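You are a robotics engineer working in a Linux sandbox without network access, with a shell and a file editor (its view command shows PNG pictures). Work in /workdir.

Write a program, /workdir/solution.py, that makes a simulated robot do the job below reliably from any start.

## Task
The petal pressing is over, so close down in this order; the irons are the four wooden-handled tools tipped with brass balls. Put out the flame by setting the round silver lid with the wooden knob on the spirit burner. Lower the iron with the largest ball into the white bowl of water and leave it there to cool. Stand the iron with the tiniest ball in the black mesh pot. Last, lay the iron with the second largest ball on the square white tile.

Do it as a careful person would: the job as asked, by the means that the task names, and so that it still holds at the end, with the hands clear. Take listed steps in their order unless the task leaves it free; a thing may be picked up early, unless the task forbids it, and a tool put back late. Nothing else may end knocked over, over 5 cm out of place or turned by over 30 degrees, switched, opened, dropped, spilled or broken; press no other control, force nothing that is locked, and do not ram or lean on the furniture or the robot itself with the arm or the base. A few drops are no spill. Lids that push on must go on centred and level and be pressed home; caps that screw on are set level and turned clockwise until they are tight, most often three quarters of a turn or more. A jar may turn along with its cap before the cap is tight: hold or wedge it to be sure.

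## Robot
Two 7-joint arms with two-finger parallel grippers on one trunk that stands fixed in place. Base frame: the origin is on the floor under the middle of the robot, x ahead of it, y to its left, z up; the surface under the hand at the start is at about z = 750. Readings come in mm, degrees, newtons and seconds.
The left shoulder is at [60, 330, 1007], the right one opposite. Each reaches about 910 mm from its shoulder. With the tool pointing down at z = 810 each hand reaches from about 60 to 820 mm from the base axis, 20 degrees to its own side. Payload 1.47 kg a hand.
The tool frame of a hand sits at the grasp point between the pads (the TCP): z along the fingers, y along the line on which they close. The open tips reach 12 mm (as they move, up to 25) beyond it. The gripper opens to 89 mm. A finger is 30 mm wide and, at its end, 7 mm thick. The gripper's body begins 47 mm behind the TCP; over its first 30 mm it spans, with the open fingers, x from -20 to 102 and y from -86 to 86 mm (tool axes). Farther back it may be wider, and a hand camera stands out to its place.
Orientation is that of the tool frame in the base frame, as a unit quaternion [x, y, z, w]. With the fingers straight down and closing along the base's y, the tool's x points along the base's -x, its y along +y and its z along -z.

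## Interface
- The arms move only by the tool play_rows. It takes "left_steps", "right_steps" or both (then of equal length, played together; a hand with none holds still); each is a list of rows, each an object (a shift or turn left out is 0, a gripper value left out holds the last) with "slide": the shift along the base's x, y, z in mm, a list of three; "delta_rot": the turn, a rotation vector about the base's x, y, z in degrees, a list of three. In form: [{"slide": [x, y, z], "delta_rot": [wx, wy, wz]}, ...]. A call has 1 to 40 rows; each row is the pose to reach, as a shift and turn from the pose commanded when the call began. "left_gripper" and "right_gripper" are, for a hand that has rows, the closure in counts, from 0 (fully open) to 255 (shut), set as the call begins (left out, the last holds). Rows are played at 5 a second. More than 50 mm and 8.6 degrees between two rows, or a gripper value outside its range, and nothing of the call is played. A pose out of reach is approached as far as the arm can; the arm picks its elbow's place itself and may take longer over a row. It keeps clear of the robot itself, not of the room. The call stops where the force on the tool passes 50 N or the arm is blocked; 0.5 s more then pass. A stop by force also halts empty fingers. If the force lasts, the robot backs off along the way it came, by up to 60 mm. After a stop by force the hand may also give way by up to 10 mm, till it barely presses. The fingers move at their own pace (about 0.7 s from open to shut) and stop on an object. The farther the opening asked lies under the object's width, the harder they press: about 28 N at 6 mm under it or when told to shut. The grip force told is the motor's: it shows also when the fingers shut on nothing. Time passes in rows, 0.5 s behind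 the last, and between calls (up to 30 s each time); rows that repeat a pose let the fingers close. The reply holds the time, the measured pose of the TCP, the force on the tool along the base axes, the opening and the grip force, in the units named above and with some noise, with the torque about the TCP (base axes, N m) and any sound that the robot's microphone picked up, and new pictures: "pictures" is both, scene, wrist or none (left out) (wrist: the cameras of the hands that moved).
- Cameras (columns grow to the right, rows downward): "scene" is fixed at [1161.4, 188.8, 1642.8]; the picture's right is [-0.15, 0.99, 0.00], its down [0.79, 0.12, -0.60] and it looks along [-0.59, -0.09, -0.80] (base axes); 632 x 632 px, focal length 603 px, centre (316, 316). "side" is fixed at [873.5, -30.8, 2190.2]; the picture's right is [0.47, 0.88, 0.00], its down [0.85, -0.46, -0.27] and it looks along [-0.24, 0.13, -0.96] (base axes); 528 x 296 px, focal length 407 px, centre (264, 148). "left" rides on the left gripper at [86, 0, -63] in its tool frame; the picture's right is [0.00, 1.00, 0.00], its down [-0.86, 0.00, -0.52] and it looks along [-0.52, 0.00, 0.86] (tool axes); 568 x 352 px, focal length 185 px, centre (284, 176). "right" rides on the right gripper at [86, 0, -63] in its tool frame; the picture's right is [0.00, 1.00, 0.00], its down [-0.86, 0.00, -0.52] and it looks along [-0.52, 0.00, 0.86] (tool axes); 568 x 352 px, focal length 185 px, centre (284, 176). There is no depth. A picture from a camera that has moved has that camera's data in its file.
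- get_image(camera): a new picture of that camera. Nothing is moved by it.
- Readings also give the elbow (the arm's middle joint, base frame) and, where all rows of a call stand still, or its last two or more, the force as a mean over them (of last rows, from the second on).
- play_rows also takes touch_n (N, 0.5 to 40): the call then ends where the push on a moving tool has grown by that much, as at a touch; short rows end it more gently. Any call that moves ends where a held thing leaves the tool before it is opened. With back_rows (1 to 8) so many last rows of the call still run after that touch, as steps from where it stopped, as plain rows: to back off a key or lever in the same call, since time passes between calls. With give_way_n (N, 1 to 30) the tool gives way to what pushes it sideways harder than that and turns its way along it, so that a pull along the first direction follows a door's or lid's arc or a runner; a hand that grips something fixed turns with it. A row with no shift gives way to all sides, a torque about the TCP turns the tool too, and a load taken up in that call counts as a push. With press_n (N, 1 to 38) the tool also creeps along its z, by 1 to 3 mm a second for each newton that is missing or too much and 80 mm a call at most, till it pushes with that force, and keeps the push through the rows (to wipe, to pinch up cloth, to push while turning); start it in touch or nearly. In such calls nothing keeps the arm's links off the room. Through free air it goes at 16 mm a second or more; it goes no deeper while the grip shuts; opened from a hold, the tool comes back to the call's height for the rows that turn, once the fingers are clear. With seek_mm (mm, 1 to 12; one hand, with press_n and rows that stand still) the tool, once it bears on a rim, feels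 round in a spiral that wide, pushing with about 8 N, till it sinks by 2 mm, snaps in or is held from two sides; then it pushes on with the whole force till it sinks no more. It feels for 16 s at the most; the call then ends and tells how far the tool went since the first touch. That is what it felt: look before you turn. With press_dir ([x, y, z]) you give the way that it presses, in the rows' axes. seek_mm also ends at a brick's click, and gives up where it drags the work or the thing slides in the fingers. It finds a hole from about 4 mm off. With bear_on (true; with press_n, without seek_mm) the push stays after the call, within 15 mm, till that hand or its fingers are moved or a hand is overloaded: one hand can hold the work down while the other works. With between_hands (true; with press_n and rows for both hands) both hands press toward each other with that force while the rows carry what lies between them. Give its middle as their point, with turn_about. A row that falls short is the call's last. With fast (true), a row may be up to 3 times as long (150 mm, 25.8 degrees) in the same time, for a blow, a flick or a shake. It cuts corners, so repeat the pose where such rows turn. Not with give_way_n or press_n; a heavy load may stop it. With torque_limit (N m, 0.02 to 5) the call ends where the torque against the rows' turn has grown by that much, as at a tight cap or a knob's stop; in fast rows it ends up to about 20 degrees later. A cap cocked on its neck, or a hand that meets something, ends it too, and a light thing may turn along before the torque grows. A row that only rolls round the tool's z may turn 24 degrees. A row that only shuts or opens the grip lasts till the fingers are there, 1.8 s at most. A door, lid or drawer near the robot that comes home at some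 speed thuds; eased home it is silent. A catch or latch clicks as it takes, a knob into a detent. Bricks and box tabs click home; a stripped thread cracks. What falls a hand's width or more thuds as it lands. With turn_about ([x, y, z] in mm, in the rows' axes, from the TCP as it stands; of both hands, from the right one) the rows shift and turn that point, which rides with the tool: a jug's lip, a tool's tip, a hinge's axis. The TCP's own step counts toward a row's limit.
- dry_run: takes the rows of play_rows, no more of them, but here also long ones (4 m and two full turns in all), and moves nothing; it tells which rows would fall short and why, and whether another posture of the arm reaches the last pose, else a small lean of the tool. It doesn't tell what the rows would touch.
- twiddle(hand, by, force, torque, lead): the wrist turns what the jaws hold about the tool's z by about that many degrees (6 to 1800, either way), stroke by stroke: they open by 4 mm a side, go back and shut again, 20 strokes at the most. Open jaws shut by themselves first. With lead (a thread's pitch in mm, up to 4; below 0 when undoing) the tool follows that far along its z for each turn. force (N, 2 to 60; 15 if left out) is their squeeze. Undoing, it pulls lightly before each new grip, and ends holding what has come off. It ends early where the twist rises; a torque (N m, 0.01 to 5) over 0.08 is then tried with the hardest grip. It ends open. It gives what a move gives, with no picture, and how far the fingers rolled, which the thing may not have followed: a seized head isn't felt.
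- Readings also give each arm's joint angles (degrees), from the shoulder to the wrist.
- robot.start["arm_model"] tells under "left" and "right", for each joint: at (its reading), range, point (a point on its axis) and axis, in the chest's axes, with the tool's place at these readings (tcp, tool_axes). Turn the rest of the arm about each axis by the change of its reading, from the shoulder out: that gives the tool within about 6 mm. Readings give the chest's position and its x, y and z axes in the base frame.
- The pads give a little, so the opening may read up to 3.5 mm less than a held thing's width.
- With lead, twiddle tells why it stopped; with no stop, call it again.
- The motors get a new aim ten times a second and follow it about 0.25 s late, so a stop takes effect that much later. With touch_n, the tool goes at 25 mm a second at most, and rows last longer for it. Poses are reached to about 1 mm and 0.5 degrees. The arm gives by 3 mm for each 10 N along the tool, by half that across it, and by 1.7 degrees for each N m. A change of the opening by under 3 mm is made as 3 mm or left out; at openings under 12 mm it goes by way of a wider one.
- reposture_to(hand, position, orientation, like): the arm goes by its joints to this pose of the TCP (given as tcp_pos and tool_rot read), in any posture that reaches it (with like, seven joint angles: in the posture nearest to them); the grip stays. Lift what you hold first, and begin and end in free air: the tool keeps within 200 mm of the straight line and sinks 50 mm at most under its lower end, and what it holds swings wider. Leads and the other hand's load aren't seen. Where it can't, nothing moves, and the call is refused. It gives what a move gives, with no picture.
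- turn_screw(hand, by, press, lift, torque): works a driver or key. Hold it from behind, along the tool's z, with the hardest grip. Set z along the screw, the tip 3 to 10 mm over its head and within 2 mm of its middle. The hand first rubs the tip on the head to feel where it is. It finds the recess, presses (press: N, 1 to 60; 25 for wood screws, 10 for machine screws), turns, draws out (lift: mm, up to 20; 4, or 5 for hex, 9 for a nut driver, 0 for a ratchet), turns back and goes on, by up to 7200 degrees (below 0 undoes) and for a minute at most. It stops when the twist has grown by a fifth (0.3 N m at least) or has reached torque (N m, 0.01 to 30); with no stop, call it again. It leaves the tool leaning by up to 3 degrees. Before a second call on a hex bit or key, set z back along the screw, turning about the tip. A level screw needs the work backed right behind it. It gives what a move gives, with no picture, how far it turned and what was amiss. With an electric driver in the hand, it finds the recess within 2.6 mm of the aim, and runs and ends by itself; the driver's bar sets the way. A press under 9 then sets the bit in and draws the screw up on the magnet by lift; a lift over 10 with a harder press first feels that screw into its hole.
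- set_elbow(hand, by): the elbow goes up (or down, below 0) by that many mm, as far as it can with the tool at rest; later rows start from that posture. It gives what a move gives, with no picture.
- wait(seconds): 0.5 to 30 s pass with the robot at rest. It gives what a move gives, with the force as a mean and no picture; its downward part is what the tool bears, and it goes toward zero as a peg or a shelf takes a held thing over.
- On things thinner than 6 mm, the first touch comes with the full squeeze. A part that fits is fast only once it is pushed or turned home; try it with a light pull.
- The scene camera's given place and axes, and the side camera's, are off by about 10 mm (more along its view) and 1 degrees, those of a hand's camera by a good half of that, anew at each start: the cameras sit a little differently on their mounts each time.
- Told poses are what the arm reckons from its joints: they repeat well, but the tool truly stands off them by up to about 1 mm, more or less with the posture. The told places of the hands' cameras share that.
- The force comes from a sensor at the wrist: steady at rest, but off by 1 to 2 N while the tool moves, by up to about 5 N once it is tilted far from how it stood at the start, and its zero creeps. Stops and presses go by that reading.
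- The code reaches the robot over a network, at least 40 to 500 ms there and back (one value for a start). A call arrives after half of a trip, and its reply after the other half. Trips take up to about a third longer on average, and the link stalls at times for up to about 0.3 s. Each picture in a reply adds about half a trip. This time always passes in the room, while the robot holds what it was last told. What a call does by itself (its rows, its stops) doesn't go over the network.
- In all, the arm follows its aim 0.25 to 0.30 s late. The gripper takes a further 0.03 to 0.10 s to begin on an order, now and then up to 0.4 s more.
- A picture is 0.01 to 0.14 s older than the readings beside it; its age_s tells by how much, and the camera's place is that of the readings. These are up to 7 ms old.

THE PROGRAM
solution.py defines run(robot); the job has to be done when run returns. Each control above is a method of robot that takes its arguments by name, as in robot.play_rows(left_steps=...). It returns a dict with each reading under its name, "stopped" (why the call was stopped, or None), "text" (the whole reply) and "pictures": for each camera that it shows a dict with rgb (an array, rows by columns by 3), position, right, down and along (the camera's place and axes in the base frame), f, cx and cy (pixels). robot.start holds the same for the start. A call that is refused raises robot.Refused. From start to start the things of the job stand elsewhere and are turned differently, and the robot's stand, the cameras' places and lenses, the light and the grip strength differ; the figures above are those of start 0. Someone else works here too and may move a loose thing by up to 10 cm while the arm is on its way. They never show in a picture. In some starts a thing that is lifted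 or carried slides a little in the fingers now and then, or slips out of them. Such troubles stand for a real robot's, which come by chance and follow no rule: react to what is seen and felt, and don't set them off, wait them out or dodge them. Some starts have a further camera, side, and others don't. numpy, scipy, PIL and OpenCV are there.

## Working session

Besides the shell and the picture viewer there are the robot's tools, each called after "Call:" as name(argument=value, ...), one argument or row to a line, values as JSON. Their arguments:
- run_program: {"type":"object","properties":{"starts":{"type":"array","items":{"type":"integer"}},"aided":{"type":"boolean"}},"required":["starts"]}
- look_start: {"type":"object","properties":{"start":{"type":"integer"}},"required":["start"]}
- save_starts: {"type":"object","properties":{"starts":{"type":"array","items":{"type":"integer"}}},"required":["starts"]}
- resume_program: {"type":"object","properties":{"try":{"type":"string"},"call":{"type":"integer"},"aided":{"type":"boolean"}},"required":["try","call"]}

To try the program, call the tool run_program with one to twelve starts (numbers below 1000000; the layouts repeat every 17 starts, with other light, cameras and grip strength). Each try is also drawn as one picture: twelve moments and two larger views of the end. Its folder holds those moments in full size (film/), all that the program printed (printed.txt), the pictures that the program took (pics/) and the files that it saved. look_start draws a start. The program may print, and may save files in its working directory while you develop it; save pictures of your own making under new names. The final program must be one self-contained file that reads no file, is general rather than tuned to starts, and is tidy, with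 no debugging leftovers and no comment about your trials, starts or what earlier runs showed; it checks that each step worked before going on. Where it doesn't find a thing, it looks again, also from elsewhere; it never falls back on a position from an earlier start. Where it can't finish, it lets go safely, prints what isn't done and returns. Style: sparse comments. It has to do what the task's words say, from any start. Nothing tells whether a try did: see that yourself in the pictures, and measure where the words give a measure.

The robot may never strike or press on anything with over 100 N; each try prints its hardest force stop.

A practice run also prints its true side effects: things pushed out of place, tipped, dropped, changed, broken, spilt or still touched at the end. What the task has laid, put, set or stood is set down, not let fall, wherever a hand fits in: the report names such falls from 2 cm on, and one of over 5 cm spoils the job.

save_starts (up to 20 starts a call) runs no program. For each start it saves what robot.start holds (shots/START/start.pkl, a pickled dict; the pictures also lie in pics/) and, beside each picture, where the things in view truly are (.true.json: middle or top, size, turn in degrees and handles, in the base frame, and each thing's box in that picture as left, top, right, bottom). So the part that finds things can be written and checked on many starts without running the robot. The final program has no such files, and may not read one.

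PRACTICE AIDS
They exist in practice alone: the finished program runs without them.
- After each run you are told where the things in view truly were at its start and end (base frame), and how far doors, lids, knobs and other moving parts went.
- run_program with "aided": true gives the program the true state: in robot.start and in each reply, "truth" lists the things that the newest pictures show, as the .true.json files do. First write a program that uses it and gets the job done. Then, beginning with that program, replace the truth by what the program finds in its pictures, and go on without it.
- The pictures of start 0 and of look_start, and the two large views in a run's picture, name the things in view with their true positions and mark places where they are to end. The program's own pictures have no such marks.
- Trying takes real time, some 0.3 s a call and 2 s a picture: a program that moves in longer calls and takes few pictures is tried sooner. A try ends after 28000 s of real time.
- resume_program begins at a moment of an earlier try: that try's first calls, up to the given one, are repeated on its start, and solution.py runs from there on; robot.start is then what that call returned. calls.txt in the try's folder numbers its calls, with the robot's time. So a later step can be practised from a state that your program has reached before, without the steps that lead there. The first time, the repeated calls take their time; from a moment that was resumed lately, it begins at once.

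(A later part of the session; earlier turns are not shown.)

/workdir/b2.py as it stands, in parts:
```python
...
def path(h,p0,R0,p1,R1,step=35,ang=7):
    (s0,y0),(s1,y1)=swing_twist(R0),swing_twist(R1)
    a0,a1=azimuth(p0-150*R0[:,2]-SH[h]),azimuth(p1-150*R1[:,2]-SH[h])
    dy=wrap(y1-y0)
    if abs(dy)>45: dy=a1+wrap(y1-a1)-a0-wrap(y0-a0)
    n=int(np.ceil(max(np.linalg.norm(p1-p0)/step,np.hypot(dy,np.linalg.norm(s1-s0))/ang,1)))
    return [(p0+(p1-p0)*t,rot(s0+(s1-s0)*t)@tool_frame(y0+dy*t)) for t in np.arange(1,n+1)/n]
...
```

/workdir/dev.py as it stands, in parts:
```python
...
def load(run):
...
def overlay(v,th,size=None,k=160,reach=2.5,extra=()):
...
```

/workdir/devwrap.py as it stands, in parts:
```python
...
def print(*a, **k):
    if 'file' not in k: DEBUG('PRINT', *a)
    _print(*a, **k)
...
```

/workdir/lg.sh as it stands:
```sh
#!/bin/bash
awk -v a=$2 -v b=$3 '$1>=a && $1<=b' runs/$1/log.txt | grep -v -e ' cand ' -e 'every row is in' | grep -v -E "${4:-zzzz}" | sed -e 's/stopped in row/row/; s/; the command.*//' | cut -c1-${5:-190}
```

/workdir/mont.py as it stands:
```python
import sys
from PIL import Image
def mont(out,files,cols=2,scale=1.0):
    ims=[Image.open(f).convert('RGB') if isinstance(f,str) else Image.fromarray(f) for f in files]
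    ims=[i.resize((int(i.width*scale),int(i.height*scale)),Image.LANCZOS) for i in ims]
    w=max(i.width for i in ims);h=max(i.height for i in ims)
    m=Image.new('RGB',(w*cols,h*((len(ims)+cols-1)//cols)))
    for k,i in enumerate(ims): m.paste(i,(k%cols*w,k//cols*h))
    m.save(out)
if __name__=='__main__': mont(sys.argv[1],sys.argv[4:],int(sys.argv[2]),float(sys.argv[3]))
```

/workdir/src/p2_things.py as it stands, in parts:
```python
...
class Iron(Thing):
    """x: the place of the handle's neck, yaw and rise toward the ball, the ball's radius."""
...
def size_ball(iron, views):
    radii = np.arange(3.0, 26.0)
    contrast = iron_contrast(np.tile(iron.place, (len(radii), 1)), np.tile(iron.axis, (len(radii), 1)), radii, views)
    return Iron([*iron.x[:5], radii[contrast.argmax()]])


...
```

Call:
run_program(
  starts=[22,27,28,29,30,31],
  aided=true,
)

```text
start 22: the program ran to its end; ended at 312 s after 304 calls; force stops 0; side effects: none; picture: runs/010_start22/film.png
truly, at the start (base frame, mm): snuffer lid middle [389.0, 48.0, 769.0], turned 87.0 degrees; spirit burner middle [437.0, -175.0, 776.0], turned 107.0 degrees; large ball iron middle [326.0, -70.0, 770.0], turned 125.0 degrees; water bowl middle [537.0, -4.0, 778.0], turned 87.0 degrees; tiny ball iron middle [321.0, 233.0, 763.0], turned 87.0 degrees; pen pot middle [782.0, -135.0, 799.0], turned 67.0 degrees; medium ball iron middle [374.0, 222.0, 764.0], turned 88.0 degrees; ceramic tile top [521.0, 197.0, 758.0], turned 87.0 degrees; ceramic tile middle [521.0, 197.0, 754.0], turned 87.0 degrees; dial middle [422.0, 377.0, 798.0], turned to 0.0 degrees (shut 0.0, open 355.0); kitchen timer middle [422.0, 377.0, 767.0], turned 87.0 degrees; sponge middle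 [523.0, 362.0, 766.0]; lighter trigger middle [650.0, 154.0, 760.0], slid to -0.0 (shut 0.0, open 8.0); long lighter middle [658.0, 139.0, 760.0], turned 87.0 degrees; silk petal middle [358.0, -391.0, 798.0], its own corners [[379.0, -412.0, 797.0], [381.0, -369.0, 799.0], [346.0, -354.0, 801.0], [338.0, -419.0, 797.0]], 100% lying open; glass board middle [404.0, -298.0, 753.0], turned 87.0 degrees
truly, at the end (base frame, mm): snuffer lid middle [436.0, -176.0, 801.0], turned 97.0 degrees; spirit burner middle [437.0, -175.0, 776.0], turned 108.0 degrees; large ball iron middle [465.0, -20.0, 821.0], turned -167.0 degrees; water bowl middle [536.0, -4.0, 778.0], turned 87.0 degrees; tiny ball iron middle [774.0, -114.0, 843.0], turned 108.0 degrees; pen pot middle [782.0, -135.0, 799.0], turned 67.0 degrees; medium ball iron middle [520.0, 196.0, 772.0], turned 43.0 degrees; ceramic tile top [521.0, 197.0, 758.0], turned 87.0 degrees; silk petal middle [358.0, -391.0, 798.0], its own corners [[379.0, -412.0, 797.0], [381.0, -369.0, 799.0], [346.0, -354.0, 801.0], [338.0, -419.0, 797.0]], 100% lying open; dial middle [422.0, 377.0, 798.0], turned to 0.0 degrees (shut 0.0, open 355.0); pressing cushion middle [344.0, -363.0, 775.0]; kitchen timer middle [422.0, 377.0, 767.0], turned 87.0 degrees; cupped petal middle [366.0, -582.0, 762.0], its own corners [[391.0, -600.0, 765.0], [386.0, -553.0, 764.0], [344.0, -570.0, 762.0], [342.0, -591.0, 772.0]], 96% lying open; cupped petal middle [388.0, -588.0, 757.0], its own corners [[402.0, -607.0, 762.0], [401.0, -555.0, 766.0], [369.0, -572.0, 756.0], [364.0, -608.0, 759.0]], 100% lying open; cupped petal middle [383.0, -596.0, 757.0], its own corners [[397.0, -617.0, 766.0], [408.0, -564.0, 768.0], [367.0, -578.0, 754.0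], [363.0, -611.0, 761.0]], 100% lying open; cupped petal middle [381.0, -603.0, 759.0], its own corners [[387.0, -631.0, 771.0], [399.0, -574.0, 760.0], [364.0, -587.0, 754.0], [368.0, -622.0, 765.0]], 100% lying open
truly, parts that move: dial turns from 0 (shut) to 355 (open) degrees: 0 at the start, 0 to 0 on the way, 0 at the end; lighter trigger slides from 0 (shut) to 8 (open) mm: -0 at the start, -0 to -0 on the way, -0 at the end
lid on the burner: the lid slipped out of the fingers
largest iron into the bowl: the large iron slipped out of the fingers
tiniest iron into the pot: the tiny iron slipped out of the fingers
second largest iron onto the tile: the medium iron slipped out of the fingers
Done.

start 27: the program ran to its end; ended at 3143 s after 2203 calls; force stops 0; side effects: ball iron tiny on the floor; picture: runs/010_start27/film.png
truly, at the start (base frame, mm): snuffer lid middle [409.0, -58.0, 769.0], turned 88.0 degrees; spirit burner middle [457.0, -281.0, 776.0], turned 108.0 degrees; large ball iron middle [345.0, -176.0, 770.0], turned 125.0 degrees; water bowl middle [557.0, -109.0, 778.0], turned 88.0 degrees; tiny ball iron middle [340.0, 127.0, 763.0], turned 87.0 degrees; pen pot middle [878.0, -39.0, 799.0], turned -166.0 degrees; medium ball iron middle [393.0, 116.0, 764.0], turned 88.0 degrees; ceramic tile top [540.0, 92.0, 758.0], turned 88.0 degrees; glass board middle [424.0, -404.0, 753.0], turned 88.0 degrees; dial middle [441.0, 271.0, 798.0], turned to 0.0 degrees (shut 0.0, open 355.0); silk petal middle [532.0, -332.0, 757.0], its own corners [[552.0, -346.0, 758.0], [556.0, -321.0, 757.0], [516.0, -312.0, 757.0], [515.0, -359.0, 760.0]], 100% lying open; silk petal middle [379.0, -497.0, 798.0],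 its own corners [[400.0, -517.0, 797.0], [401.0, -474.0, 799.0], [366.0, -460.0, 801.0], [359.0, -525.0, 797.0]], 100% lying open; pressing cushion middle [365.0, -469.0, 775.0]; silk petal middle [533.0, -363.0, 756.0], its own corners [[551.0, -380.0, 756.0], [554.0, -346.0, 756.0], [522.0, -345.0, 757.0], [506.0, -378.0, 757.0]], 100% lying open; silk petal middle [558.0, -375.0, 759.0], its own corners [[573.0, -395.0, 757.0], [580.0, -358.0, 757.0], [534.0, -363.0, 761.0], [542.0, -392.0, 757.0]], 100% lying open; silk petal middle [560.0, -379.0, 756.0], its own corners [[576.0, -400.0, 756.0], [581.0, -358.0, 756.0], [539.0, -358.0, 757.0], [538.0, -395.0, 756.0]], 100% lying open
truly, at the end (base frame, mm): snuffer lid middle [456.0, -282.0, 801.0], turned 94.0 degrees; spirit burner middle [457.0, -280.0, 776.0], turned 108.0 degrees; large ball iron middle [485.0, -126.0, 822.0], turned -166.0 degrees; water bowl middle [557.0, -109.0, 778.0], turned 88.0 degrees; tiny ball iron middle [485.0, 4.0, 13.0], turned 56.0 degrees; pen pot middle [878.0, -39.0, 799.0], turned -166.0 degrees; medium ball iron middle [396.0, 116.0, 765.0], turned 87.0 degrees; ceramic tile top [540.0, 92.0, 758.0], turned 88.0 degrees; silk petal middle [379.0, -497.0, 798.0], its own corners [[400.0, -517.0, 797.0], [401.0, -474.0, 799.0], [366.0, -460.0, 801.0], [359.0, -525.0, 797.0]], 100% lying open; pressing cushion middle [365.0, -469.0, 775.0]; glass board middle [424.0, -404.0, 753.0], turned 88.0 degrees; silk petal middle [488.0, -458.0, 757.0], its own corners [[505.0, -478.0, 758.0], [501.0, -436.0, 758.0], [471.0, -435.0, 758.0], [466.0, -485.0, 756.0]], 100% lying open; dial middle [441.0, 271.0, 798.0], turned to 0.0 degrees (shut 0.0, open 355.0); silk petal middle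 [512.0, -455.0, 757.0], its own corners [[527.0, -477.0, 757.0], [531.0, -438.0, 757.0], [488.0, -430.0, 756.0], [496.0, -471.0, 756.0]], 100% lying open; silk petal middle [515.0, -442.0, 758.0], its own corners [[531.0, -464.0, 758.0], [531.0, -421.0, 759.0], [485.0, -432.0, 757.0], [497.0, -463.0, 757.0]], 100% lying open; silk petal middle [538.0, -449.0, 756.0], its own corners [[552.0, -473.0, 757.0], [557.0, -431.0, 757.0], [506.0, -433.0, 756.0], [520.0, -469.0, 756.0]], 100% lying open
truly, parts that move: dial turns from 0 (shut) to 355 (open) degrees: 0 at the start, 0 to 0 on the way, 0 at the end; lighter trigger slides from 0 (shut) to 8 (open) mm: -0 at the start, -0 to -0 on the way, -0 at the end
lid on the burner: the lid slipped out of the fingers
largest iron into the bowl: the large iron slipped out of the fingers
tiniest iron into the pot: the tiny iron slipped out of the fingers
tiniest iron into the pot: no grip on the tiny iron
tiniest iron into the pot: no grip on the tiny iron
tiniest iron into the pot: no grip on the tiny iron
tiniest iron into the pot: no grip on the tiny iron
tiniest iron into the pot: no grip on the tiny iron
tiniest iron into the pot: no grip on the tiny iron
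tiniest iron into the pot: no grip on the tiny iron
tiniest iron into the pot: no grip on the tiny iron
tiniest iron into the pot: no grip on the tiny iron
tiniest iron into the pot: no grip on the tiny iron
tiniest iron into the pot: no grip on the tiny iron
tiniest iron into the pot: no grip on the tiny iron
tiniest iron into the pot: no grip on the tiny iron
giving up on the tiny iron
Not done: tiniest iron into the pot; second largest iron onto the tile

start 28: the program ran to its end; ended at 1305 s after 1217 calls; force stops 0; side effects: ball iron tiny on the floor; picture: runs/010_start28/film.png
truly, at the start (base frame, mm): snuffer lid middle [336.0, 49.0, 769.0], turned 88.0 degrees; spirit burner middle [384.0, -174.0, 776.0], turned 108.0 degrees; large ball iron middle [272.0, -69.0, 770.0], turned 125.0 degrees; water bowl middle [469.0, -2.0, 778.0], turned 1.0 degrees; tiny ball iron middle [266.0, 234.0, 763.0], turned 87.0 degrees; pen pot middle [818.0, -170.0, 799.0], turned -166.0 degrees; medium ball iron middle [319.0, 223.0, 764.0], turned 89.0 degrees; ceramic tile top [467.0, 199.0, 758.0], turned 88.0 degrees; ceramic tile middle [467.0, 199.0, 754.0], turned 88.0 degrees; dial middle [367.0, 378.0, 798.0], turned to 0.0 degrees (shut 0.0, open 355.0); silk petal middle [460.0, -225.0, 757.0], its own corners [[479.0, -239.0, 758.0], [484.0, -214.0, 757.0], [443.0, -205.0, 757.0], [442.0, -252.0, 760.0]], 100% lying open; silk petal middle [460.0, -256.0, 756.0], its own corners [[478.0, -273.0, 756.0], [481.0, -239.0, 756.0], [449.0, -238.0, 757.0], [434.0, -271.0, 757.0]], 100% lying open; glass board middle [352.0, -297.0, 753.0], turned 88.0 degrees; small ball iron middle [525.0, -184.0, 763.0], turned 93.0 degrees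; silk petal middle [485.0, -267.0, 759.0], its own corners [[501.0, -288.0, 757.0], [507.0, -250.0, 757.0], [462.0, -256.0, 761.0], [469.0, -285.0, 757.0]], 100% lying open; silk petal middle [487.0, -272.0, 756.0], its own corners [[503.0, -293.0, 756.0], [508.0, -251.0, 756.0], [467.0, -251.0, 757.0], [466.0, -288.0, 756.0]], 100% lying open
truly, at the end (base frame, mm): snuffer lid middle [386.0, -173.0, 801.0], turned 90.0 degrees; spirit burner middle [384.0, -174.0, 776.0], turned 108.0 degrees; large ball iron middle [398.0, -21.0, 822.0], turned -165.0 degrees; water bowl middle [468.0, -2.0, 778.0], turned 1.0 degrees; tiny ball iron middle [127.0, 244.0, 37.0], turned 79.0 degrees; pen pot middle [818.0, -170.0, 799.0], turned -166.0 degrees; medium ball iron middle [327.0, 223.0, 765.0], turned 87.0 degrees; ceramic tile top [467.0, 199.0, 758.0], turned 88.0 degrees; dial middle [367.0, 378.0, 798.0], turned to 0.0 degrees (shut 0.0, open 355.0); silk petal middle [306.0, -390.0, 798.0], its own corners [[327.0, -411.0, 797.0], [329.0, -368.0, 799.0], [294.0, -354.0, 801.0], [286.0, -418.0, 797.0]], 100% lying open; kitchen timer middle [367.0, 378.0, 767.0], turned 88.0 degrees; pressing cushion middle [292.0, -362.0, 775.0]; sponge middle [469.0, 364.0, 766.0]; cupped petal middle [315.0, -581.0, 762.0], its own corners [[340.0, -599.0, 765.0], [335.0, -552.0, 764.0], [293.0, -569.0, 762.0], [291.0, -590.0, 772.0]], 96% lying open; silk petal middle [415.0, -351.0, 757.0], its own corners [[432.0, -371.0, 758.0], [429.0, -329.0, 758.0], [398.0, -328.0, 758.0], [394.0, -378.0, 756.0]], 100% lying open; cupped petal middle [336.0, -587.0, 757.0], its own corners [[351.0, -606.0, 762.0], [350.0, -554.0, 766.0], [318.0, -571.0, 756.0], [313.0, -607.0, 759.0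]], 100% lying open
truly, parts that move: dial turns from 0 (shut) to 355 (open) degrees: 0 at the start, 0 to 0 on the way, 0 at the end; lighter trigger slides from 0 (shut) to 8 (open) mm: -0 at the start, -0 to -0 on the way, -0 at the end
lid on the burner: the lid slipped out of the fingers
largest iron into the bowl: the large iron slipped out of the fingers
tiniest iron into the pot: the tiny iron slipped out of the fingers
tiniest iron into the pot: no grip on the tiny iron
tiniest iron into the pot: no grip on the tiny iron
tiniest iron into the pot: no grip on the tiny iron
tiniest iron into the pot: no grip on the tiny iron
tiniest iron into the pot: no grip on the tiny iron
tiniest iron into the pot: no grip on the tiny iron
tiniest iron into the pot: no grip on the tiny iron
tiniest iron into the pot: no grip on the tiny iron
tiniest iron into the pot: no grip on the tiny iron
tiniest iron into the pot: no grip on the tiny iron
tiniest iron into the pot: no grip on the tiny iron
tiniest iron into the pot: no grip on the tiny iron
tiniest iron into the pot: no grip on the tiny iron
giving up on the tiny iron
Not done: tiniest iron into the pot; second largest iron onto the tile

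start 29: the program ran to its end; ended at 364 s after 322 calls; force stops 0; side effects: none; picture: runs/010_start29/film.png
truly, at the start (base frame, mm): snuffer lid middle [377.0, 25.0, 769.0], turned 85.0 degrees; spirit burner middle [415.0, -200.0, 776.0], turned 105.0 degrees; large ball iron middle [308.0, -90.0, 770.0], turned 123.0 degrees; water bowl middle [494.0, -10.0, 778.0], turned -85.0 degrees; tiny ball iron middle [316.0, 213.0, 763.0], turned 84.0 degrees; pen pot middle [754.0, -8.0, 799.0], turned 129.0 degrees; medium ball iron middle [369.0, 200.0, 764.0], turned 86.0 degrees; ceramic tile top [515.0, 169.0, 758.0], turned 85.0 degrees; dial middle [424.0, 352.0, 798.0], turned to 0.0 degrees (shut 0.0, open 355.0); kitchen timer middle [424.0, 352.0, 767.0], turned 85.0 degrees; silk petal middle [488.0, -254.0, 757.0], its own corners [[507.0, -270.0, 758.0], [513.0, -244.0, 757.0], [473.0, -234.0, 757.0], [469.0, -281.0, 760.0]], 100% lying open; ceramic tile middle [515.0, 169.0, 754.0], turned 85.0 degrees; sponge middle [524.0, 334.0, 766.0]; glass board middle [377.0, -321.0, 753.0], turned 85.0 degrees; silk petal middle [487.0, -285.0, 756.0], its own corners [[504.0, -303.0, 756.0], [509.0, -269.0, 756.0], [477.0, -267.0, 757.0], [460.0, -299.0, 757.0]], 100% lying open; small ball iron middle [555.0, -216.0, 763.0], turned 90.0 degrees
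truly, at the end (base frame, mm): snuffer lid middle [415.0, -199.0, 801.0], turned 78.0 degrees; spirit burner middle [415.0, -200.0, 776.0], turned 105.0 degrees; large ball iron middle [432.0, -48.0, 821.0], turned -149.0 degrees; water bowl middle [494.0, -10.0, 778.0], turned -85.0 degrees; tiny ball iron middle [770.0, -6.0, 834.0], turned 12.0 degrees; pen pot middle [754.0, -8.0, 799.0], turned 129.0 degrees; medium ball iron middle [517.0, 168.0, 772.0], turned 130.0 degrees; ceramic tile top [515.0, 169.0, 758.0], turned 85.0 degrees; silk petal middle [327.0, -412.0, 798.0], its own corners [[347.0, -434.0, 797.0], [350.0, -391.0, 799.0], [316.0, -375.0, 801.0], [306.0, -439.0, 797.0]], 100% lying open; dial middle [424.0, 352.0, 798.0], turned to 0.0 degrees (shut 0.0, open 355.0); pressing cushion middle [314.0, -384.0, 775.0]; kitchen timer middle [424.0, 352.0, 767.0], turned 85.0 degrees; silk petal middle [438.0, -378.0, 757.0], its own corners [[454.0, -399.0, 758.0], [452.0, -357.0, 758.0], [422.0, -354.0, 758.0], [415.0, -405.0, 756.0]], 100% lying open; silk petal middle [462.0, -376.0, 757.0], its own corners [[477.0, -399.0, 757.0], [482.0, -360.0, 757.0], [439.0, -350.0, 756.0], [445.0, -392.0, 756.0]], 100% lying open; cupped petal middle [327.0, -603.0, 762.0], its own corners [[351.0, -622.0, 765.0], [348.0, -575.0, 764.0], [305.0, -590.0, 762.0], [302.0, -611.0, 772.0]], 96% lying open; silk petal middle [466.0, -364.0, 758.0], its own corners [[480.0, -386.0, 758.0], [482.0, -343.0, 759.0], [436.0, -352.0, 757.0], [447.0, -384.0, 757.0]], 100% lying open
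truly, parts that move: dial turns from 0 (shut) to 355 (open) degrees: 0 at the start, 0 to 0 on the way, 0 at the end; lighter trigger slides from 0 (shut) to 8 (open) mm: -0 at the start, -0 to -0 on the way, -0 at the end
lid on the burner: the lid slipped out of the fingers
largest iron into the bowl: the large iron slipped out of the fingers
tiniest iron into the pot: the tiny iron slipped out of the fingers
second largest iron onto the tile: the medium iron slipped out of the fingers
Done.

start 30: the program ran to its end; ended at 335 s after 326 calls; force stops 0; side effects: none; picture: runs/010_start30/film.png
truly, at the start (base frame, mm): snuffer lid middle [313.0, 79.0, 769.0], turned 90.0 degrees; spirit burner middle [369.0, -142.0, 776.0], turned 110.0 degrees; large ball iron middle [254.0, -41.0, 770.0], turned 127.0 degrees; water bowl middle [462.0, 34.0, 778.0], turned 90.0 degrees; tiny ball iron middle [237.0, 261.0, 763.0], turned 89.0 degrees; pen pot middle [758.0, -9.0, 799.0], turned 25.0 degrees; medium ball iron middle [290.0, 252.0, 764.0], turned 91.0 degrees; ceramic tile top [438.0, 234.0, 758.0], turned 90.0 degrees; silk petal middle [447.0, -190.0, 757.0], its own corners [[467.0, -204.0, 758.0], [470.0, -178.0, 757.0], [430.0, -171.0, 757.0], [430.0, -218.0, 760.0]], 100% lying open; small ball iron middle [511.0, -146.0, 763.0], turned 95.0 degrees; dial middle [332.0, 409.0, 798.0], turned to 0.0 degrees (shut 0.0, open 355.0); silk petal middle [449.0, -221.0, 756.0], its own corners [[467.0, -237.0, 756.0], [469.0, -203.0, 756.0], [437.0, -203.0, 757.0], [422.0, -237.0, 757.0]], 100% lying open; ceramic tile middle [438.0, 234.0, 754.0], turned 90.0 degrees; silk petal middle [474.0, -232.0, 759.0], its own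 corners [[490.0, -251.0, 757.0], [495.0, -214.0, 757.0], [450.0, -221.0, 761.0], [458.0, -250.0, 757.0]], 100% lying open; silk petal middle [476.0, -236.0, 756.0], its own corners [[493.0, -257.0, 756.0], [496.0, -214.0, 756.0], [455.0, -216.0, 757.0], [455.0, -253.0, 756.0]], 100% lying open; glass board middle [341.0, -266.0, 753.0], turned 90.0 degrees
truly, at the end (base frame, mm): snuffer lid middle [368.0, -141.0, 801.0], turned 96.0 degrees; spirit burner middle [370.0, -142.0, 776.0], turned 110.0 degrees; large ball iron middle [398.0, -2.0, 822.0], turned -151.0 degrees; water bowl middle [462.0, 34.0, 778.0], turned 90.0 degrees; tiny ball iron middle [773.0, -3.0, 834.0], turned 34.0 degrees; pen pot middle [758.0, -9.0, 799.0], turned 25.0 degrees; medium ball iron middle [439.0, 233.0, 772.0], turned 135.0 degrees; ceramic tile top [438.0, 234.0, 758.0], turned 90.0 degrees; dial middle [332.0, 409.0, 798.0], turned to 0.0 degrees (shut 0.0, open 355.0); silk petal middle [300.0, -361.0, 798.0], its own corners [[321.0, -381.0, 797.0], [321.0, -338.0, 799.0], [286.0, -325.0, 801.0], [281.0, -390.0, 797.0]], 100% lying open; kitchen timer middle [332.0, 409.0, 767.0], turned 90.0 degrees; sponge middle [434.0, 399.0, 766.0]; cupped petal middle [315.0, -551.0, 762.0], its own corners [[341.0, -568.0, 765.0], [334.0, -521.0, 764.0], [292.0, -540.0, 762.0], [292.0, -561.0, 772.0]], 96% lying open; cupped petal middle [337.0, -556.0, 757.0], its own corners [[352.0, -574.0, 762.0], [349.0, -523.0, 766.0], [317.0, -541.0, 756.0], [314.0, -578.0, 759.0]], 100% lying open; cupped petal middle [333.0, -565.0, 757.0], its own corners [[348.0, -585.0, 766.0], [357.0, -532.0, 768.0], [316.0, -548.0, 754.0], [313.0, -580.0, 761.0]], 100% lying open; cupped petal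 middle [331.0, -572.0, 759.0], its own corners [[338.0, -600.0, 771.0], [347.0, -542.0, 760.0], [314.0, -557.0, 754.0], [319.0, -591.0, 765.0]], 100% lying open
truly, parts that move: dial turns from 0 (shut) to 355 (open) degrees: 0 at the start, 0 to 0 on the way, 0 at the end; lighter trigger slides from 0 (shut) to 8 (open) mm: -0 at the start, -0 to -0 on the way, -0 at the end
lid on the burner: the lid slipped out of the fingers
largest iron into the bowl: the large iron slipped out of the fingers
largest iron into the bowl: the large iron slipped out of the fingers
tiniest iron into the pot: the tiny iron slipped out of the fingers
second largest iron onto the tile: the medium iron slipped out of the fingers
Done.

start 31: the program ran to its end; ended at 329 s after 310 calls; force stops 0; side effects: none; picture: runs/010_start31/film.png
truly, at the start (base frame, mm): snuffer lid middle [328.0, -70.0, 769.0], turned 88.0 degrees; spirit burner middle [376.0, -293.0, 776.0], turned 108.0 degrees; large ball iron middle [264.0, -188.0, 770.0], turned 125.0 degrees; water bowl middle [476.0, -122.0, 778.0], turned 88.0 degrees; tiny ball iron middle [259.0, 115.0, 763.0], turned 87.0 degrees; pen pot middle [808.0, -147.0, 799.0], turned 81.0 degrees; medium ball iron middle [312.0, 104.0, 764.0], turned 88.0 degrees; ceramic tile top [459.0, 79.0, 758.0], turned 88.0 degrees; dial middle [360.0, 259.0, 798.0], turned to 0.0 degrees (shut 0.0, open 355.0); ceramic tile middle [459.0, 79.0, 754.0], turned 88.0 degrees; silk petal middle [451.0, -344.0, 757.0], its own corners [[470.0, -359.0, 758.0], [475.0, -334.0, 757.0], [435.0, -325.0, 757.0], [434.0, -372.0, 760.0]], 100% lying open; silk petal middle [452.0, -376.0, 756.0], its own corners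 [[469.0, -392.0, 756.0], [472.0, -359.0, 756.0], [440.0, -357.0, 757.0], [425.0, -390.0, 757.0]], 100% lying open; small ball iron middle [517.0, -303.0, 763.0], turned 93.0 degrees; kitchen timer middle [360.0, 259.0, 767.0], turned 88.0 degrees; sponge middle [461.0, 244.0, 766.0]; silk petal middle [476.0, -387.0, 759.0], its own corners [[492.0, -407.0, 757.0], [498.0, -370.0, 757.0], [453.0, -375.0, 761.0], [460.0, -405.0, 757.0]], 100% lying open
truly, at the end (base frame, mm): snuffer lid middle [374.0, -294.0, 801.0], turned 89.0 degrees; spirit burner middle [375.0, -293.0, 776.0], turned 108.0 degrees; large ball iron middle [405.0, -142.0, 821.0], turned -164.0 degrees; water bowl middle [475.0, -122.0, 778.0], turned 88.0 degrees; tiny ball iron middle [812.0, -125.0, 843.0], turned 78.0 degrees; pen pot middle [808.0, -147.0, 799.0], turned 81.0 degrees; medium ball iron middle [460.0, 80.0, 773.0], turned 132.0 degrees; ceramic tile top [459.0, 79.0, 758.0], turned 88.0 degrees; silk petal middle [297.0, -509.0, 798.0], its own corners [[318.0, -530.0, 797.0], [320.0, -487.0, 799.0], [285.0, -473.0, 801.0], [277.0, -538.0, 797.0]], 100% lying open; pressing cushion middle [283.0, -481.0, 775.0]; silk petal middle [406.0, -471.0, 757.0], its own corners [[423.0, -491.0, 758.0], [420.0, -449.0, 758.0], [389.0, -447.0, 758.0], [385.0, -498.0, 756.0]], 100% lying open; silk petal middle [434.0, -455.0, 758.0], its own corners [[449.0, -477.0, 758.0], [449.0, -433.0, 759.0], [404.0, -444.0, 757.0], [416.0, -476.0, 757.0]], 100% lying open; silk petal middle [431.0, -467.0, 757.0], its own corners [[446.0, -489.0, 757.0], [450.0, -450.0, 757.0], [406.0, -442.0, 756.0], [415.0, -484.0, 756.0]], 100% lying open; silk petal middle [457.0, -461.0, 756.0], its own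 corners [[470.0, -485.0, 757.0], [475.0, -443.0, 757.0], [425.0, -445.0, 756.0], [438.0, -482.0, 756.0]], 100% lying open; glass board middle [343.0, -416.0, 753.0], turned 88.0 degrees; silk petal middle [476.0, -387.0, 759.0], its own corners [[492.0, -407.0, 757.0], [498.0, -370.0, 757.0], [453.0, -375.0, 761.0], [460.0, -405.0, 757.0]], 100% lying open
truly, parts that move: dial turns from 0 (shut) to 355 (open) degrees: 0 at the start, 0 to 0 on the way, 0 at the end; lighter trigger slides from 0 (shut) to 8 (open) mm: -0 at the start, -0 to -0 on the way, -0 at the end
lid on the burner: the lid slipped out of the fingers
largest iron into the bowl: the large iron slipped out of the fingers
tiniest iron into the pot: the tiny iron slipped out of the fingers
second largest iron onto the tile: the medium iron slipped out of the fingers
Done.
```

```bash
cd /workdir && for s in 27 28; do t=$(grep 'FAULT tiny' runs/010_start$s/log.txt | cut -d' ' -f1); ./lg.sh 010_start$s $t $(python3 -c "print($t+26)") 'spot (bowl|pot|tile|small|burner)|dry|travel' 170 | sed 's/\[ *-\?[0-9]* \+-\?[0-9]* \+-\?[0-9]* \+-\?[0-9]* \+-\?[0-9]* \+-\?[0-9]* \+-\?[0-9]*\]//'; echo; done
```

```text
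199.7   mv _p<lift_iron<stand_in_pot l 5 [368.6, 199.3, 817.3] F [-1.4, 0.2, -0.7] gap 29.0 27.8   
199.7 PRINT FAULT tiny iron [25.1 -1.9  0. ] 23.216561274706947
201.0 REL tiny iron grip<_p<lift_iron<stand_in_pot [50.4 -0.5 56. ] [39.2 79.6 93.9] at [284.0, 118.0, 763.0]
201.0   mv grip<_p<lift_iron<stand_in_pot l 2 [368.5, 199.3, 817.3] F [-1.6, 0.1, 0.1] gap 50.4 0.0   
202.0 REL tiny iron _p<lift_iron<stand_in_pot [39.2 79.6 93.9] [-367.5   48.5  748.6] at [307.0, 80.0, 13.0]
202.0   mv _p<lift_iron<stand_in_pot l 1 [367.5, 199.0, 837.6] F [-1.3, 0.1, -0.2] gap 50.4 0.1   ['heard: thud']
203.6 REL tiny iron grip<_p<lift_iron<stand_in_pot [-367.5   48.5  748.6] [-328.7  -99.8  774.6] at [454.0, 24.0, 13.0]
203.6   mv grip<_p<lift_iron<stand_in_pot l 2 [367.9, 199.0, 837.6] F [-1.3, 0.2, -0.1] gap 0.0 22.4   
204.6 REL tiny iron _p<lift_iron<stand_in_pot [-328.7  -99.8  774.6] [-313.5 -130.8  784.9] at [484.0, 4.0, 13.0]
204.6   mv _p<lift_iron<stand_in_pot l 1 [367.9, 199.0, 837.6] F [-1.2, 0.2, -0.2] gap 0.0 22.4   
204.6 PRINT tiniest iron into the pot: the tiny iron slipped out of the fingers
205.6   mv _p<put_back l 1 [367.5, 198.9, 849.6] F [-1.3, 0.0, -0.2] gap 0.0 23.1   
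207.3   mv grip<put_back l 2 [367.7, 199.0, 849.6] F [-1.4, 0.1, 0.0] gap 88.9 0.0   
207.3 spot medium iron [62, 63, 64] [394.9 119.6 766.  267.    0.6  12.6] sup 0.97 seen 2.0 ERR [-1.3  0.5  1. ] true [396. 116. 765.] 87.0 2
207.3 spot tiny iron [62, 63, 64] [416.3 -85.7 773.5 360.  -15.    2.3] sup 0.70 seen 1.0 MOVED 312 ERR [-75.7 -89.7 762.4] true [485.   4.  13.] 56.0 5 BIG
207.3 stand options [(1.77, 'left', 46, (42, 35)), (1.79, 'right', 46, (42, 35))]
221.5 spot tiny iron [65, 66] NONE 
225.3 spot tiny iron [67, 68] NONE 
225.3 spot tiny iron [68] NONE 

181.0   mv _p<lift_iron<stand_in_pot l 5 [294.9, 307.0, 818.1] F [-0.1, -0.1, -0.6] gap 29.2 24.7   
181.0 PRINT FAULT tiny iron [23.5 -0.7  0. ] 22.30825957137479
181.0 JUMP medium ball iron [320. 223. 764.] [327. 223. 765.] 88.0 87.0 24
182.2 REL tiny iron grip<_p<lift_iron<stand_in_pot [50.5  0.4 57.3] [-38.8 110.8 209.1] at [178.0, 226.0, 625.0]
182.2   mv grip<_p<lift_iron<stand_in_pot l 2 [294.8, 307.0, 818.1] F [-0.1, 0.1, 0.0] gap 50.4 0.3   
183.1 REL tiny iron _p<lift_iron<stand_in_pot [-38.8 110.8 209.1] [-394.   162.3  700.6] at [126.0, 241.0, 38.0]
183.1   mv _p<lift_iron<stand_in_pot l 1 [294.4, 306.8, 837.8] F [0.0, 0.0, -0.1] gap 50.4 0.0   ['heard: thud, thud']
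184.6 REL tiny iron grip<_p<lift_iron<stand_in_pot [-394.   162.3  700.6] [-396.5  160.5  700.2] at [126.0, 241.0, 38.0]
184.6   mv grip<_p<lift_iron<stand_in_pot l 2 [294.7, 306.6, 838.3] F [0.0, 0.0, 0.0] gap 0.0 20.3   
185.4   mv _p<lift_iron<stand_in_pot l 1 [294.7, 306.6, 838.3] F [0.1, 0.1, 0.0] gap 0.0 20.7   
185.4 PRINT tiniest iron into the pot: the tiny iron slipped out of the fingers
186.3   mv _p<put_back l 1 [294.2, 306.5, 848.8] F [0.0, -0.3, -0.2] gap 0.0 20.6   
187.9   mv grip<put_back l 2 [294.5, 306.9, 849.3] F [0.1, 0.0, 0.0] gap 88.8 0.1   
187.9 spot medium iron [62, 63, 64] [327.7 226.2 765.  267.4  -0.2  12.9] sup 0.98 seen 1.8 MOVED 10 ERR [ 0.6 -0.1  0. ] true [327. 223. 765.] 87.0 24
187.9 spot tiny iron [62, 63, 64] NONE 
187.9 stand options [(10.18, 'left', 35, (32, 35)), (13.48, 'right', 35, (32, 10))]
193.5 spot tiny iron [65, 66] NONE 
196.7 spot tiny iron [67, 68] [365.4 -93.5 768.5  36.5  -5.8   2.1] sup 0.68 seen 1.0 MOVED 481 ERR [ 233.5 -338.9  731.2] true [126. 241.  38.] 78.0 69 BIG
196.7 stand options [(2.1, 'left', 46, (32, 35)), (5.63, 'right', 35, (42, 22))]
```

```bash
cd /workdir && for s in 22 29 30 31; do echo == $s; grep -E 'at grasp True|FAULT|slipped|JUMP [^ls]|BIG|NONE' runs/010_start$s/log.txt | cut -c1-150; done; t=$(grep 'large iron slipped' runs/010_start30/log.txt | tail -1| cut -d' ' -f1); ./lg.sh 010_start30 $(python3 -c "print($t-8)") $(python3 -c "print($t+3)") 'spot (bowl|pot|tile|small|burner)|dry|travel' 190
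```

```text
== 22
68.4 PRINT FAULT lid [-25.9 -12.2   0. ] 29.193531981443257
72.8 PRINT lid on the burner: the lid slipped out of the fingers
118.1 PRINT FAULT large iron [ 5.8 -3.1  0. ] 9.877067522496251
122.3 PRINT largest iron into the bowl: the large iron slipped out of the fingers
178.7 PRINT FAULT tiny iron [19.6 -1.4  0. ] 22.27089316362607
182.9 PRINT tiniest iron into the pot: the tiny iron slipped out of the fingers
194.6 at grasp True [340.4 230.  761.3 267.   -1.6   5.2] 0.96 1.3831315592956868
251.3 PRINT FAULT medium iron [ 26.2 -23.2   0. ] 144.35440013914595
255.8 PRINT second largest iron onto the tile: the medium iron slipped out of the fingers
290.0 held medium iron 114 SLID 6.9 ERR [ 0.8  1.  -4.8] true [521. 195. 839.] 43.0 20 BIG
== 29
68.7 PRINT FAULT lid [25.5 -6.2  0. ] 28.374208285655925
73.6 PRINT lid on the burner: the lid slipped out of the fingers
136.7 PRINT FAULT large iron [10.1 -6.2  0. ] 8.026637524400215
141.4 PRINT largest iron into the bowl: the large iron slipped out of the fingers
206.0 PRINT FAULT tiny iron [19.5 -2.6  0. ] 23.4021873727836
210.7 PRINT tiniest iron into the pot: the tiny iron slipped out of the fingers
222.7 at grasp True [335.4 207.8 763.4 -95.5  -1.2   4.4] 1.0 1.7713083779279415
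257.6 JUMP tiny ball iron [773.  -1. 844.] [770.  -6. 834.] 19.0 12.0 60
265.4 spot medium iron [89, 90, 91] NONE 
287.5 PRINT FAULT medium iron [ 24.9 -24.6   0. ] 114.87762008112321
292.4 PRINT second largest iron onto the tile: the medium iron slipped out of the fingers
== 30
60.4 PRINT FAULT lid [-6.2 34.5  0. ] 41.87812411011648
64.8 PRINT lid on the burner: the lid slipped out of the fingers
109.9 PRINT FAULT large iron [ 9.9 -4.4  0. ] 7.639915989946488
114.3 PRINT largest iron into the bowl: the large iron slipped out of the fingers
128.4 PRINT largest iron into the bowl: the large iron slipped out of the fingers
182.9 PRINT FAULT tiny iron [18.4 -0.1  0. ] 22.07857407697221
187.4 PRINT tiniest iron into the pot: the tiny iron slipped out of the fingers
197.6 at grasp True [254.8 262.9 764.7 -91.4  -1.5   4.1] 0.86 2.466014346754945
208.5 at grasp True [255.1 262.3 763.6 -91.3  -1.7   4.2] 0.84 1.928630700962732
238.7 JUMP tiny ball iron [771.   2. 844.] [773.  -3. 834.] 47.0 34.0 59
245.9 spot small iron [92, 93, 94] NONE 
271.3 PRINT FAULT medium iron [ 27.4 -21.8   0. ] 143.75761902973267
275.7 PRINT second largest iron onto the tile: the medium iron slipped out of the fingers
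== 31
61.9 PRINT FAULT lid [-10.7  33.3   0. ] 43.17231297783067
66.3 PRINT lid on the burner: the lid slipped out of the fingers
116.9 PRINT FAULT large iron [ 5.  -2.7  0. ] 7.708089642017217
121.6 PRINT largest iron into the bowl: the large iron slipped out of the fingers
183.4 PRINT FAULT tiny iron [20.7 -0.5  0. ] 21.411266591903583
187.6 PRINT tiniest iron into the pot: the tiny iron slipped out of the fingers
199.9 at grasp True [280.3 111.  762.5 266.1  -2.2   4.8] 0.8 1.4656403581657238
199.9 JUMP medium ball iron [312. 104. 764.] [319. 104. 764.] 87.0 87.0 30
210.5 at grasp True [280.1 109.7 763.9 266.3  -2.    4.5] 0.9142857142857143 1.682749640128515
264.9 PRINT FAULT medium iron [ 25.4 -24.1   0. ] 137.79573403897223
269.2 PRINT second largest iron onto the tile: the medium iron slipped out of the fingers
120.7 spot large iron [45, 46] [254.3 -34.  771.2 308.    3.5  18.2] sup 0.99 seen 1.7 ERR [0.6 0.2 1.7] true [259. -41. 770.] 128.0 3
121.8   mv _p<grasp<quench r 1 [242.5, -18.3, 813.7] F [0.3, 0.0, 0.0] gap 46.5 0.1 [ 59  -1   4 146 -14  40 126]  
123.8   mv _p<grasp<quench r 5 [242.3, -18.6, 779.0] F [0.0, -0.1, 0.3] gap 46.5 0.1 [ 59   4   4 147 -17  34 130]  
123.8 at grasp False [253.6 -32.6 770.7 307.8   4.3  18.3] 0.918918918918919 2.440689182065308
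125.4   mv grip<grasp<quench r 2 [242.2, -18.6, 779.0] F [-0.1, 0.4, 0.4] gap 25.5 28.0 [ 59   4   4 147 -17  34 130]  
128.4 REL large iron _p<lift_iron<quench [25.2 -0.2 13.6] [-31.9  -0.9  83.7] at [249.0, -24.0, 770.0]
128.4   mv _p<lift_iron<quench r 12 [258.1, -37.8, 858.0] F [0.1, 0.1, 0.3] gap 0.0 22.7 [ 63 -10  -2 146 -13  48 122] row 12 (right hand): the held thing left the tool
128.4 PRINT largest iron into the bowl: the large iron slipped out of the fingers
129.2   mv _p<put_back r 1 [258.1, -37.9, 858.0] F [0.0, 0.2, 0.0] gap 0.0 22.7 [ 63 -10  -2 146 -13  48 122]  
130.8   mv grip<put_back r 2 [258.1, -37.9, 857.9] F [0.2, 0.1, 0.0] gap 88.8 0.1 [ 63 -10  -2 146 -13  48 122]  
130.8 spot large iron [48, 49, 50] [243.7 -17.1 771.3 309.1   3.8  18.5] sup 1.00 seen 2.0 MOVED 47 ERR [ 0.3 -0.   1.9] true [249. -24. 770.] 129.0 5
130.8 spot medium iron [48, 49, 50] [288.8 255.4 765.4 270.2  -0.3  12.8] sup 1.00 seen 1.5 ERR [-1.2  0.2  1.4] true [290. 252. 764.] 91.0 0
130.8 spot tiny iron [48, 49, 50] [234.8 255.3 763.7 267.8  -2.1   4. ] sup 0.95 seen 1.5 ERR [-2.  -0.2  0.9] true [237. 261. 763.] 89.0 1
```

```bash
cd /workdir && cat runs/0*/log.txt | grep 'spot tiny' | grep -v NONE | python3 -c "
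import sys,re,numpy as np
g=[];b=[]
for l in sys.stdin:
    x=[float(v) for v in re.findall(r'\] \[([^\]]*)\] sup',l)[0].split()]; s=float(re.search(r'sup (\S+)',l)[1]); n=float(re.search(r'seen (\S+)',l)[1])
    e=re.search(r'ERR \[([^\]]*)\]',l); e=max(abs(float(v)) for v in e[1].split()) if e else 0
    (b if e>30 else g).append((x[5],x[4],x[2],s,n))
np.set_printoptions(precision=2,suppress=True)
for a in (g,b): print(len(a)); print(np.percentile(a,[0,2,10,50,90,98,100],axis=0))
"; grep -h 'spot tiny' runs/010_start2[78]/log.txt | grep BIG | awk '{print}' | grep MOVED | cut -c1-110 | awk 'NR%12==0' | head -20
```

```text
197
[[  3.5  -58.5  760.7    0.73   0.7 ]
 [  3.5   -2.11 761.3    0.78   1.  ]
 [  3.8   -1.7  762.22   0.86   1.3 ]
 [  4.2   -1.   763.6    0.95   1.8 ]
 [  5.    -0.1  765.     0.99   2.1 ]
 [  5.3    0.2  765.42   1.     2.4 ]
 [  5.7    0.7  829.9    1.     2.5 ]]
243
[[  1.2  -20.6  760.7    0.68   0.5 ]
 [  1.58 -20.5  764.77   0.72   1.  ]
 [  1.6  -20.4  765.6    0.78   1.  ]
 [  2.    -0.7  768.2    0.88   1.5 ]
 [  2.6    1.48 776.08   0.94   1.6 ]
 [  3.     1.5  776.62   0.96   1.7 ]
 [  4.2    1.6  776.9    0.96   1.7 ]]
```

```bash
cd /workdir && for s in 27 28; do grep -h 'spot tiny' runs/010_start$s/log.txt | grep BIG | cut -c1-110 | awk 'NR%14==1' ; grep 'found small' runs/010_start$s/log.txt | cut -c1-90; done; python3 -c "
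from dev import *
V=load('010_start27')
ims=[]
for i in (64,120,200,300):
    v=V[i]; j=i
    while v.name=='scene' or 'locate' not in v.tag: j+=1; v=V[j]
    ims.append(overlay(v,V[j+1].things['tiny iron']))
mont('v/a.png',ims,4)
"
```

```text
207.3 spot tiny iron [62, 63, 64] [416.3 -85.7 773.5 360.  -15.    2.3] sup 0.70 seen 1.0 MOVED 312 ERR [-75.7
669.0 spot tiny iron [188, 189, 190] [413.6 -87.2 774.4 362.7 -17.2   2.3] sup 0.86 seen 1.0 ERR [-78.3 -91.5 
1125.3 spot tiny iron [314, 315, 316] [417.  -88.3 775.7 364.7 -20.2   2.1] sup 0.96 seen 1.0 ERR [-75.  -92.9
1596.6 spot tiny iron [447, 445, 448] [415.8 -86.1 773.6 360.5 -15.    2.5] sup 0.76 seen 1.0 MOVED 413 ERR [-
2047.2 spot tiny iron [573, 571, 574] [416.6 -88.2 775.3 364.5 -20.    2.1] sup 0.94 seen 1.0 ERR [-75.4 -92.7
2504.8 spot tiny iron [699, 697, 700] [417.5 -88.8 776.  364.8 -20.4   2. ] sup 0.90 seen 1.0 ERR [-74.6 -93.4
2957.1 spot tiny iron [825, 823, 826] [417.9 -89.1 776.6 364.7 -20.3   1.9] sup 0.94 seen 1.0 ERR [-74.2 -93.7
39.2 found small iron [ 596.5 -292.4  763.5  272.5   -1.5    8.1] 0.94 ERR [-1.6  0.1  0.5
196.7 spot tiny iron [67, 68] [365.4 -93.5 768.5  36.5  -5.8   2.1] sup 0.68 seen 1.0 MOVED 481 ERR [ 233.5 -3
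612.6 spot tiny iron [185, 186] [ 525.6 -185.8  764.2  272.8   -0.7    3. ] sup 0.95 seen 1.2 MOVED 25 ERR [ 3
681.1 spot tiny iron [220, 221] [ 525.2 -186.   765.1  272.5   -0.8    2.7] sup 0.82 seen 1.5 ERR [ 397.9 -422
754.2 spot tiny iron [256, 257] [ 525.2 -186.2  765.9  272.6   -0.9    2.5] sup 0.85 seen 1.6 ERR [ 397.9 -422
821.6 spot tiny iron [291, 292] [ 525.4 -186.2  766.5  272.6    0.7    1.9] sup 0.87 seen 1.5 ERR [ 398.  -421
891.5 spot tiny iron [327, 328] [ 525.2 -185.4  768.1  272.6    1.5    1.6] sup 0.89 seen 1.6 ERR [ 397.8 -420
956.5 spot tiny iron [362, 363] [ 525.3 -185.3  768.   272.6    1.4    1.6] sup 0.90 seen 1.5 ERR [ 397.9 -420
1027.0 spot tiny iron [398, 399] [ 525.1 -185.1  768.2  272.6    1.5    1.6] sup 0.86 seen 1.6 ERR [ 397.8 -42
1092.8 spot tiny iron [433, 434] [ 525.3 -185.5  768.   272.6    1.4    1.6] sup 0.90 seen 1.5 ERR [ 398.  -42
1163.0 spot tiny iron [469, 470] [ 525.2 -185.2  768.1  272.6    1.4    1.6] sup 0.91 seen 1.6 ERR [ 397.9 -42
1230.4 spot tiny iron [504, 505, 506] [ 525.3 -185.5  767.7  272.6    1.4    1.6] sup 0.89 seen 1.7 ERR [ 397.
35.9 found small iron [ 525.8 -185.   762.6  273.2   -2.3    8.5] 0.95 ERR [ 0.8 -0.  -0.4bash:  3877 Killed                     python3 -c "
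from dev import *
V=load('010_start27')
ims=[]
for i in (64,120,200,300):
    v=V[i]; j=i
    while v.name=='scene' or 'locate' not in v.tag: j+=1; v=V[j]
    ims.append(overlay(v,V[j+1].things['tiny iron']))
mont('v/a.png',ims,4)
"
```

View /workdir/v/a.png

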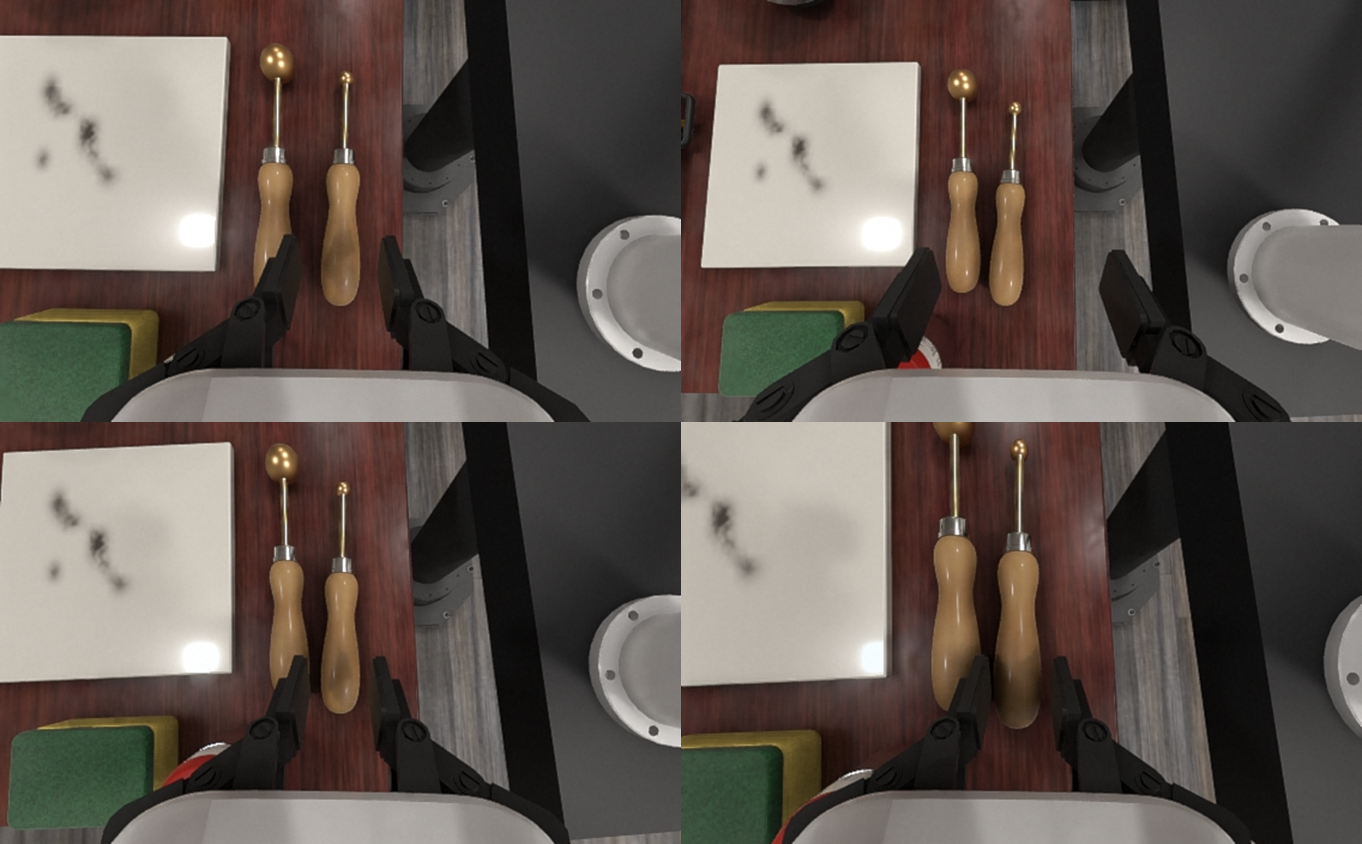

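```bash
cd /workdir && cat > t9.py <<'E'
from dev import *
import re,collections
def one(run):
    V=load(run); out=[]
    for l in open(glob.glob(f'runs/{run}')[0]+'/log.txt'):
        m=re.match(r'\S+ spot (\w+ iron) \[([^\]]*)\] \[([^\]]*)\] sup',l)
        if m:
            vs=[V[int(i)] for i in m[2].split(',')]; th=Iron([float(x) for x in m[3].split()])
            out.append((m[1],vs[-1].tag.split('/')[-1],int(size_ball(th,vs).radius)))
    return out
from multiprocessing import Pool
runs=[os.path.basename(d) for d in sorted(glob.glob('runs/00[89]*')+glob.glob('runs/010*')) if d[-2:] not in('27','28')]
with Pool(2,maxtasksperchild=1) as p: R=sum(p.map(one,runs,1),[])
C=collections.defaultdict(collections.Counter)
for n,t,r in R: C[n,t][r]+=1
for k in sorted(C): print(k,sorted(C[k].items()))
E
nproc; free -g | head -2; time python3 t9.py
```

```text
2
               total        used        free      shared  buff/cache   available
Mem:               3           0           3           0           0           3
('large iron', 'locate') [(17, 4), (18, 17), (19, 8)]
('large iron', 'refresh') [(17, 1), (18, 43), (19, 13)]
('medium iron', 'locate') [(13, 41), (14, 29)]
('medium iron', 'refresh') [(3, 4), (12, 2), (13, 48), (14, 56), (15, 8), (18, 1)]
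('small iron', 'refresh') [(3, 1), (8, 1), (9, 45), (10, 69), (11, 8)]
('tiny iron', 'locate') [(4, 1), (5, 10), (6, 49), (7, 2)]
('tiny iron', 'refresh') [(3, 1), (4, 3), (5, 39), (6, 45), (7, 4), (16, 1)]
real	0m8.716s
user	0m12.168s
sys	0m4.544s
```

```bash
cd /workdir && sed -i 's/int(size_ball(th,vs).radius)/round(2*float(fit(size_ball(th,vs),vs,(3,2.5)).radius))\/2/' t9.py && python3 t9.py; grep -n "eases\|ATTEMPTS" src/p4_job.py
```

```text
('large iron', 'locate') [(18.0, 1), (18.5, 15), (19.0, 13)]
('large iron', 'refresh') [(18.0, 1), (18.5, 42), (19.0, 14)]
('medium iron', 'locate') [(12.0, 1), (12.5, 4), (13.0, 7), (13.5, 44), (14.0, 14)]
('medium iron', 'refresh') [(3.0, 4), (11.5, 3), (12.0, 18), (12.5, 28), (13.0, 39), (13.5, 22), (14.0, 3), (14.5, 1), (18.0, 1)]
('small iron', 'refresh') [(3.0, 1), (7.5, 4), (8.0, 12), (8.5, 41), (9.0, 38), (9.5, 17), (10.0, 11)]
('tiny iron', 'locate') [(3.0, 1), (3.5, 2), (4.0, 1), (4.5, 14), (5.0, 34), (5.5, 9), (6.0, 1)]
('tiny iron', 'refresh') [(2.5, 1), (3.0, 3), (3.5, 13), (4.0, 22), (4.5, 23), (5.0, 19), (5.5, 8), (6.0, 3), (16.0, 1)]
9:ATTEMPTS = 14
287:                arm.grip(gap + 14)  # eases a close neighbour aside
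651:        for _ in range(ATTEMPTS):
```

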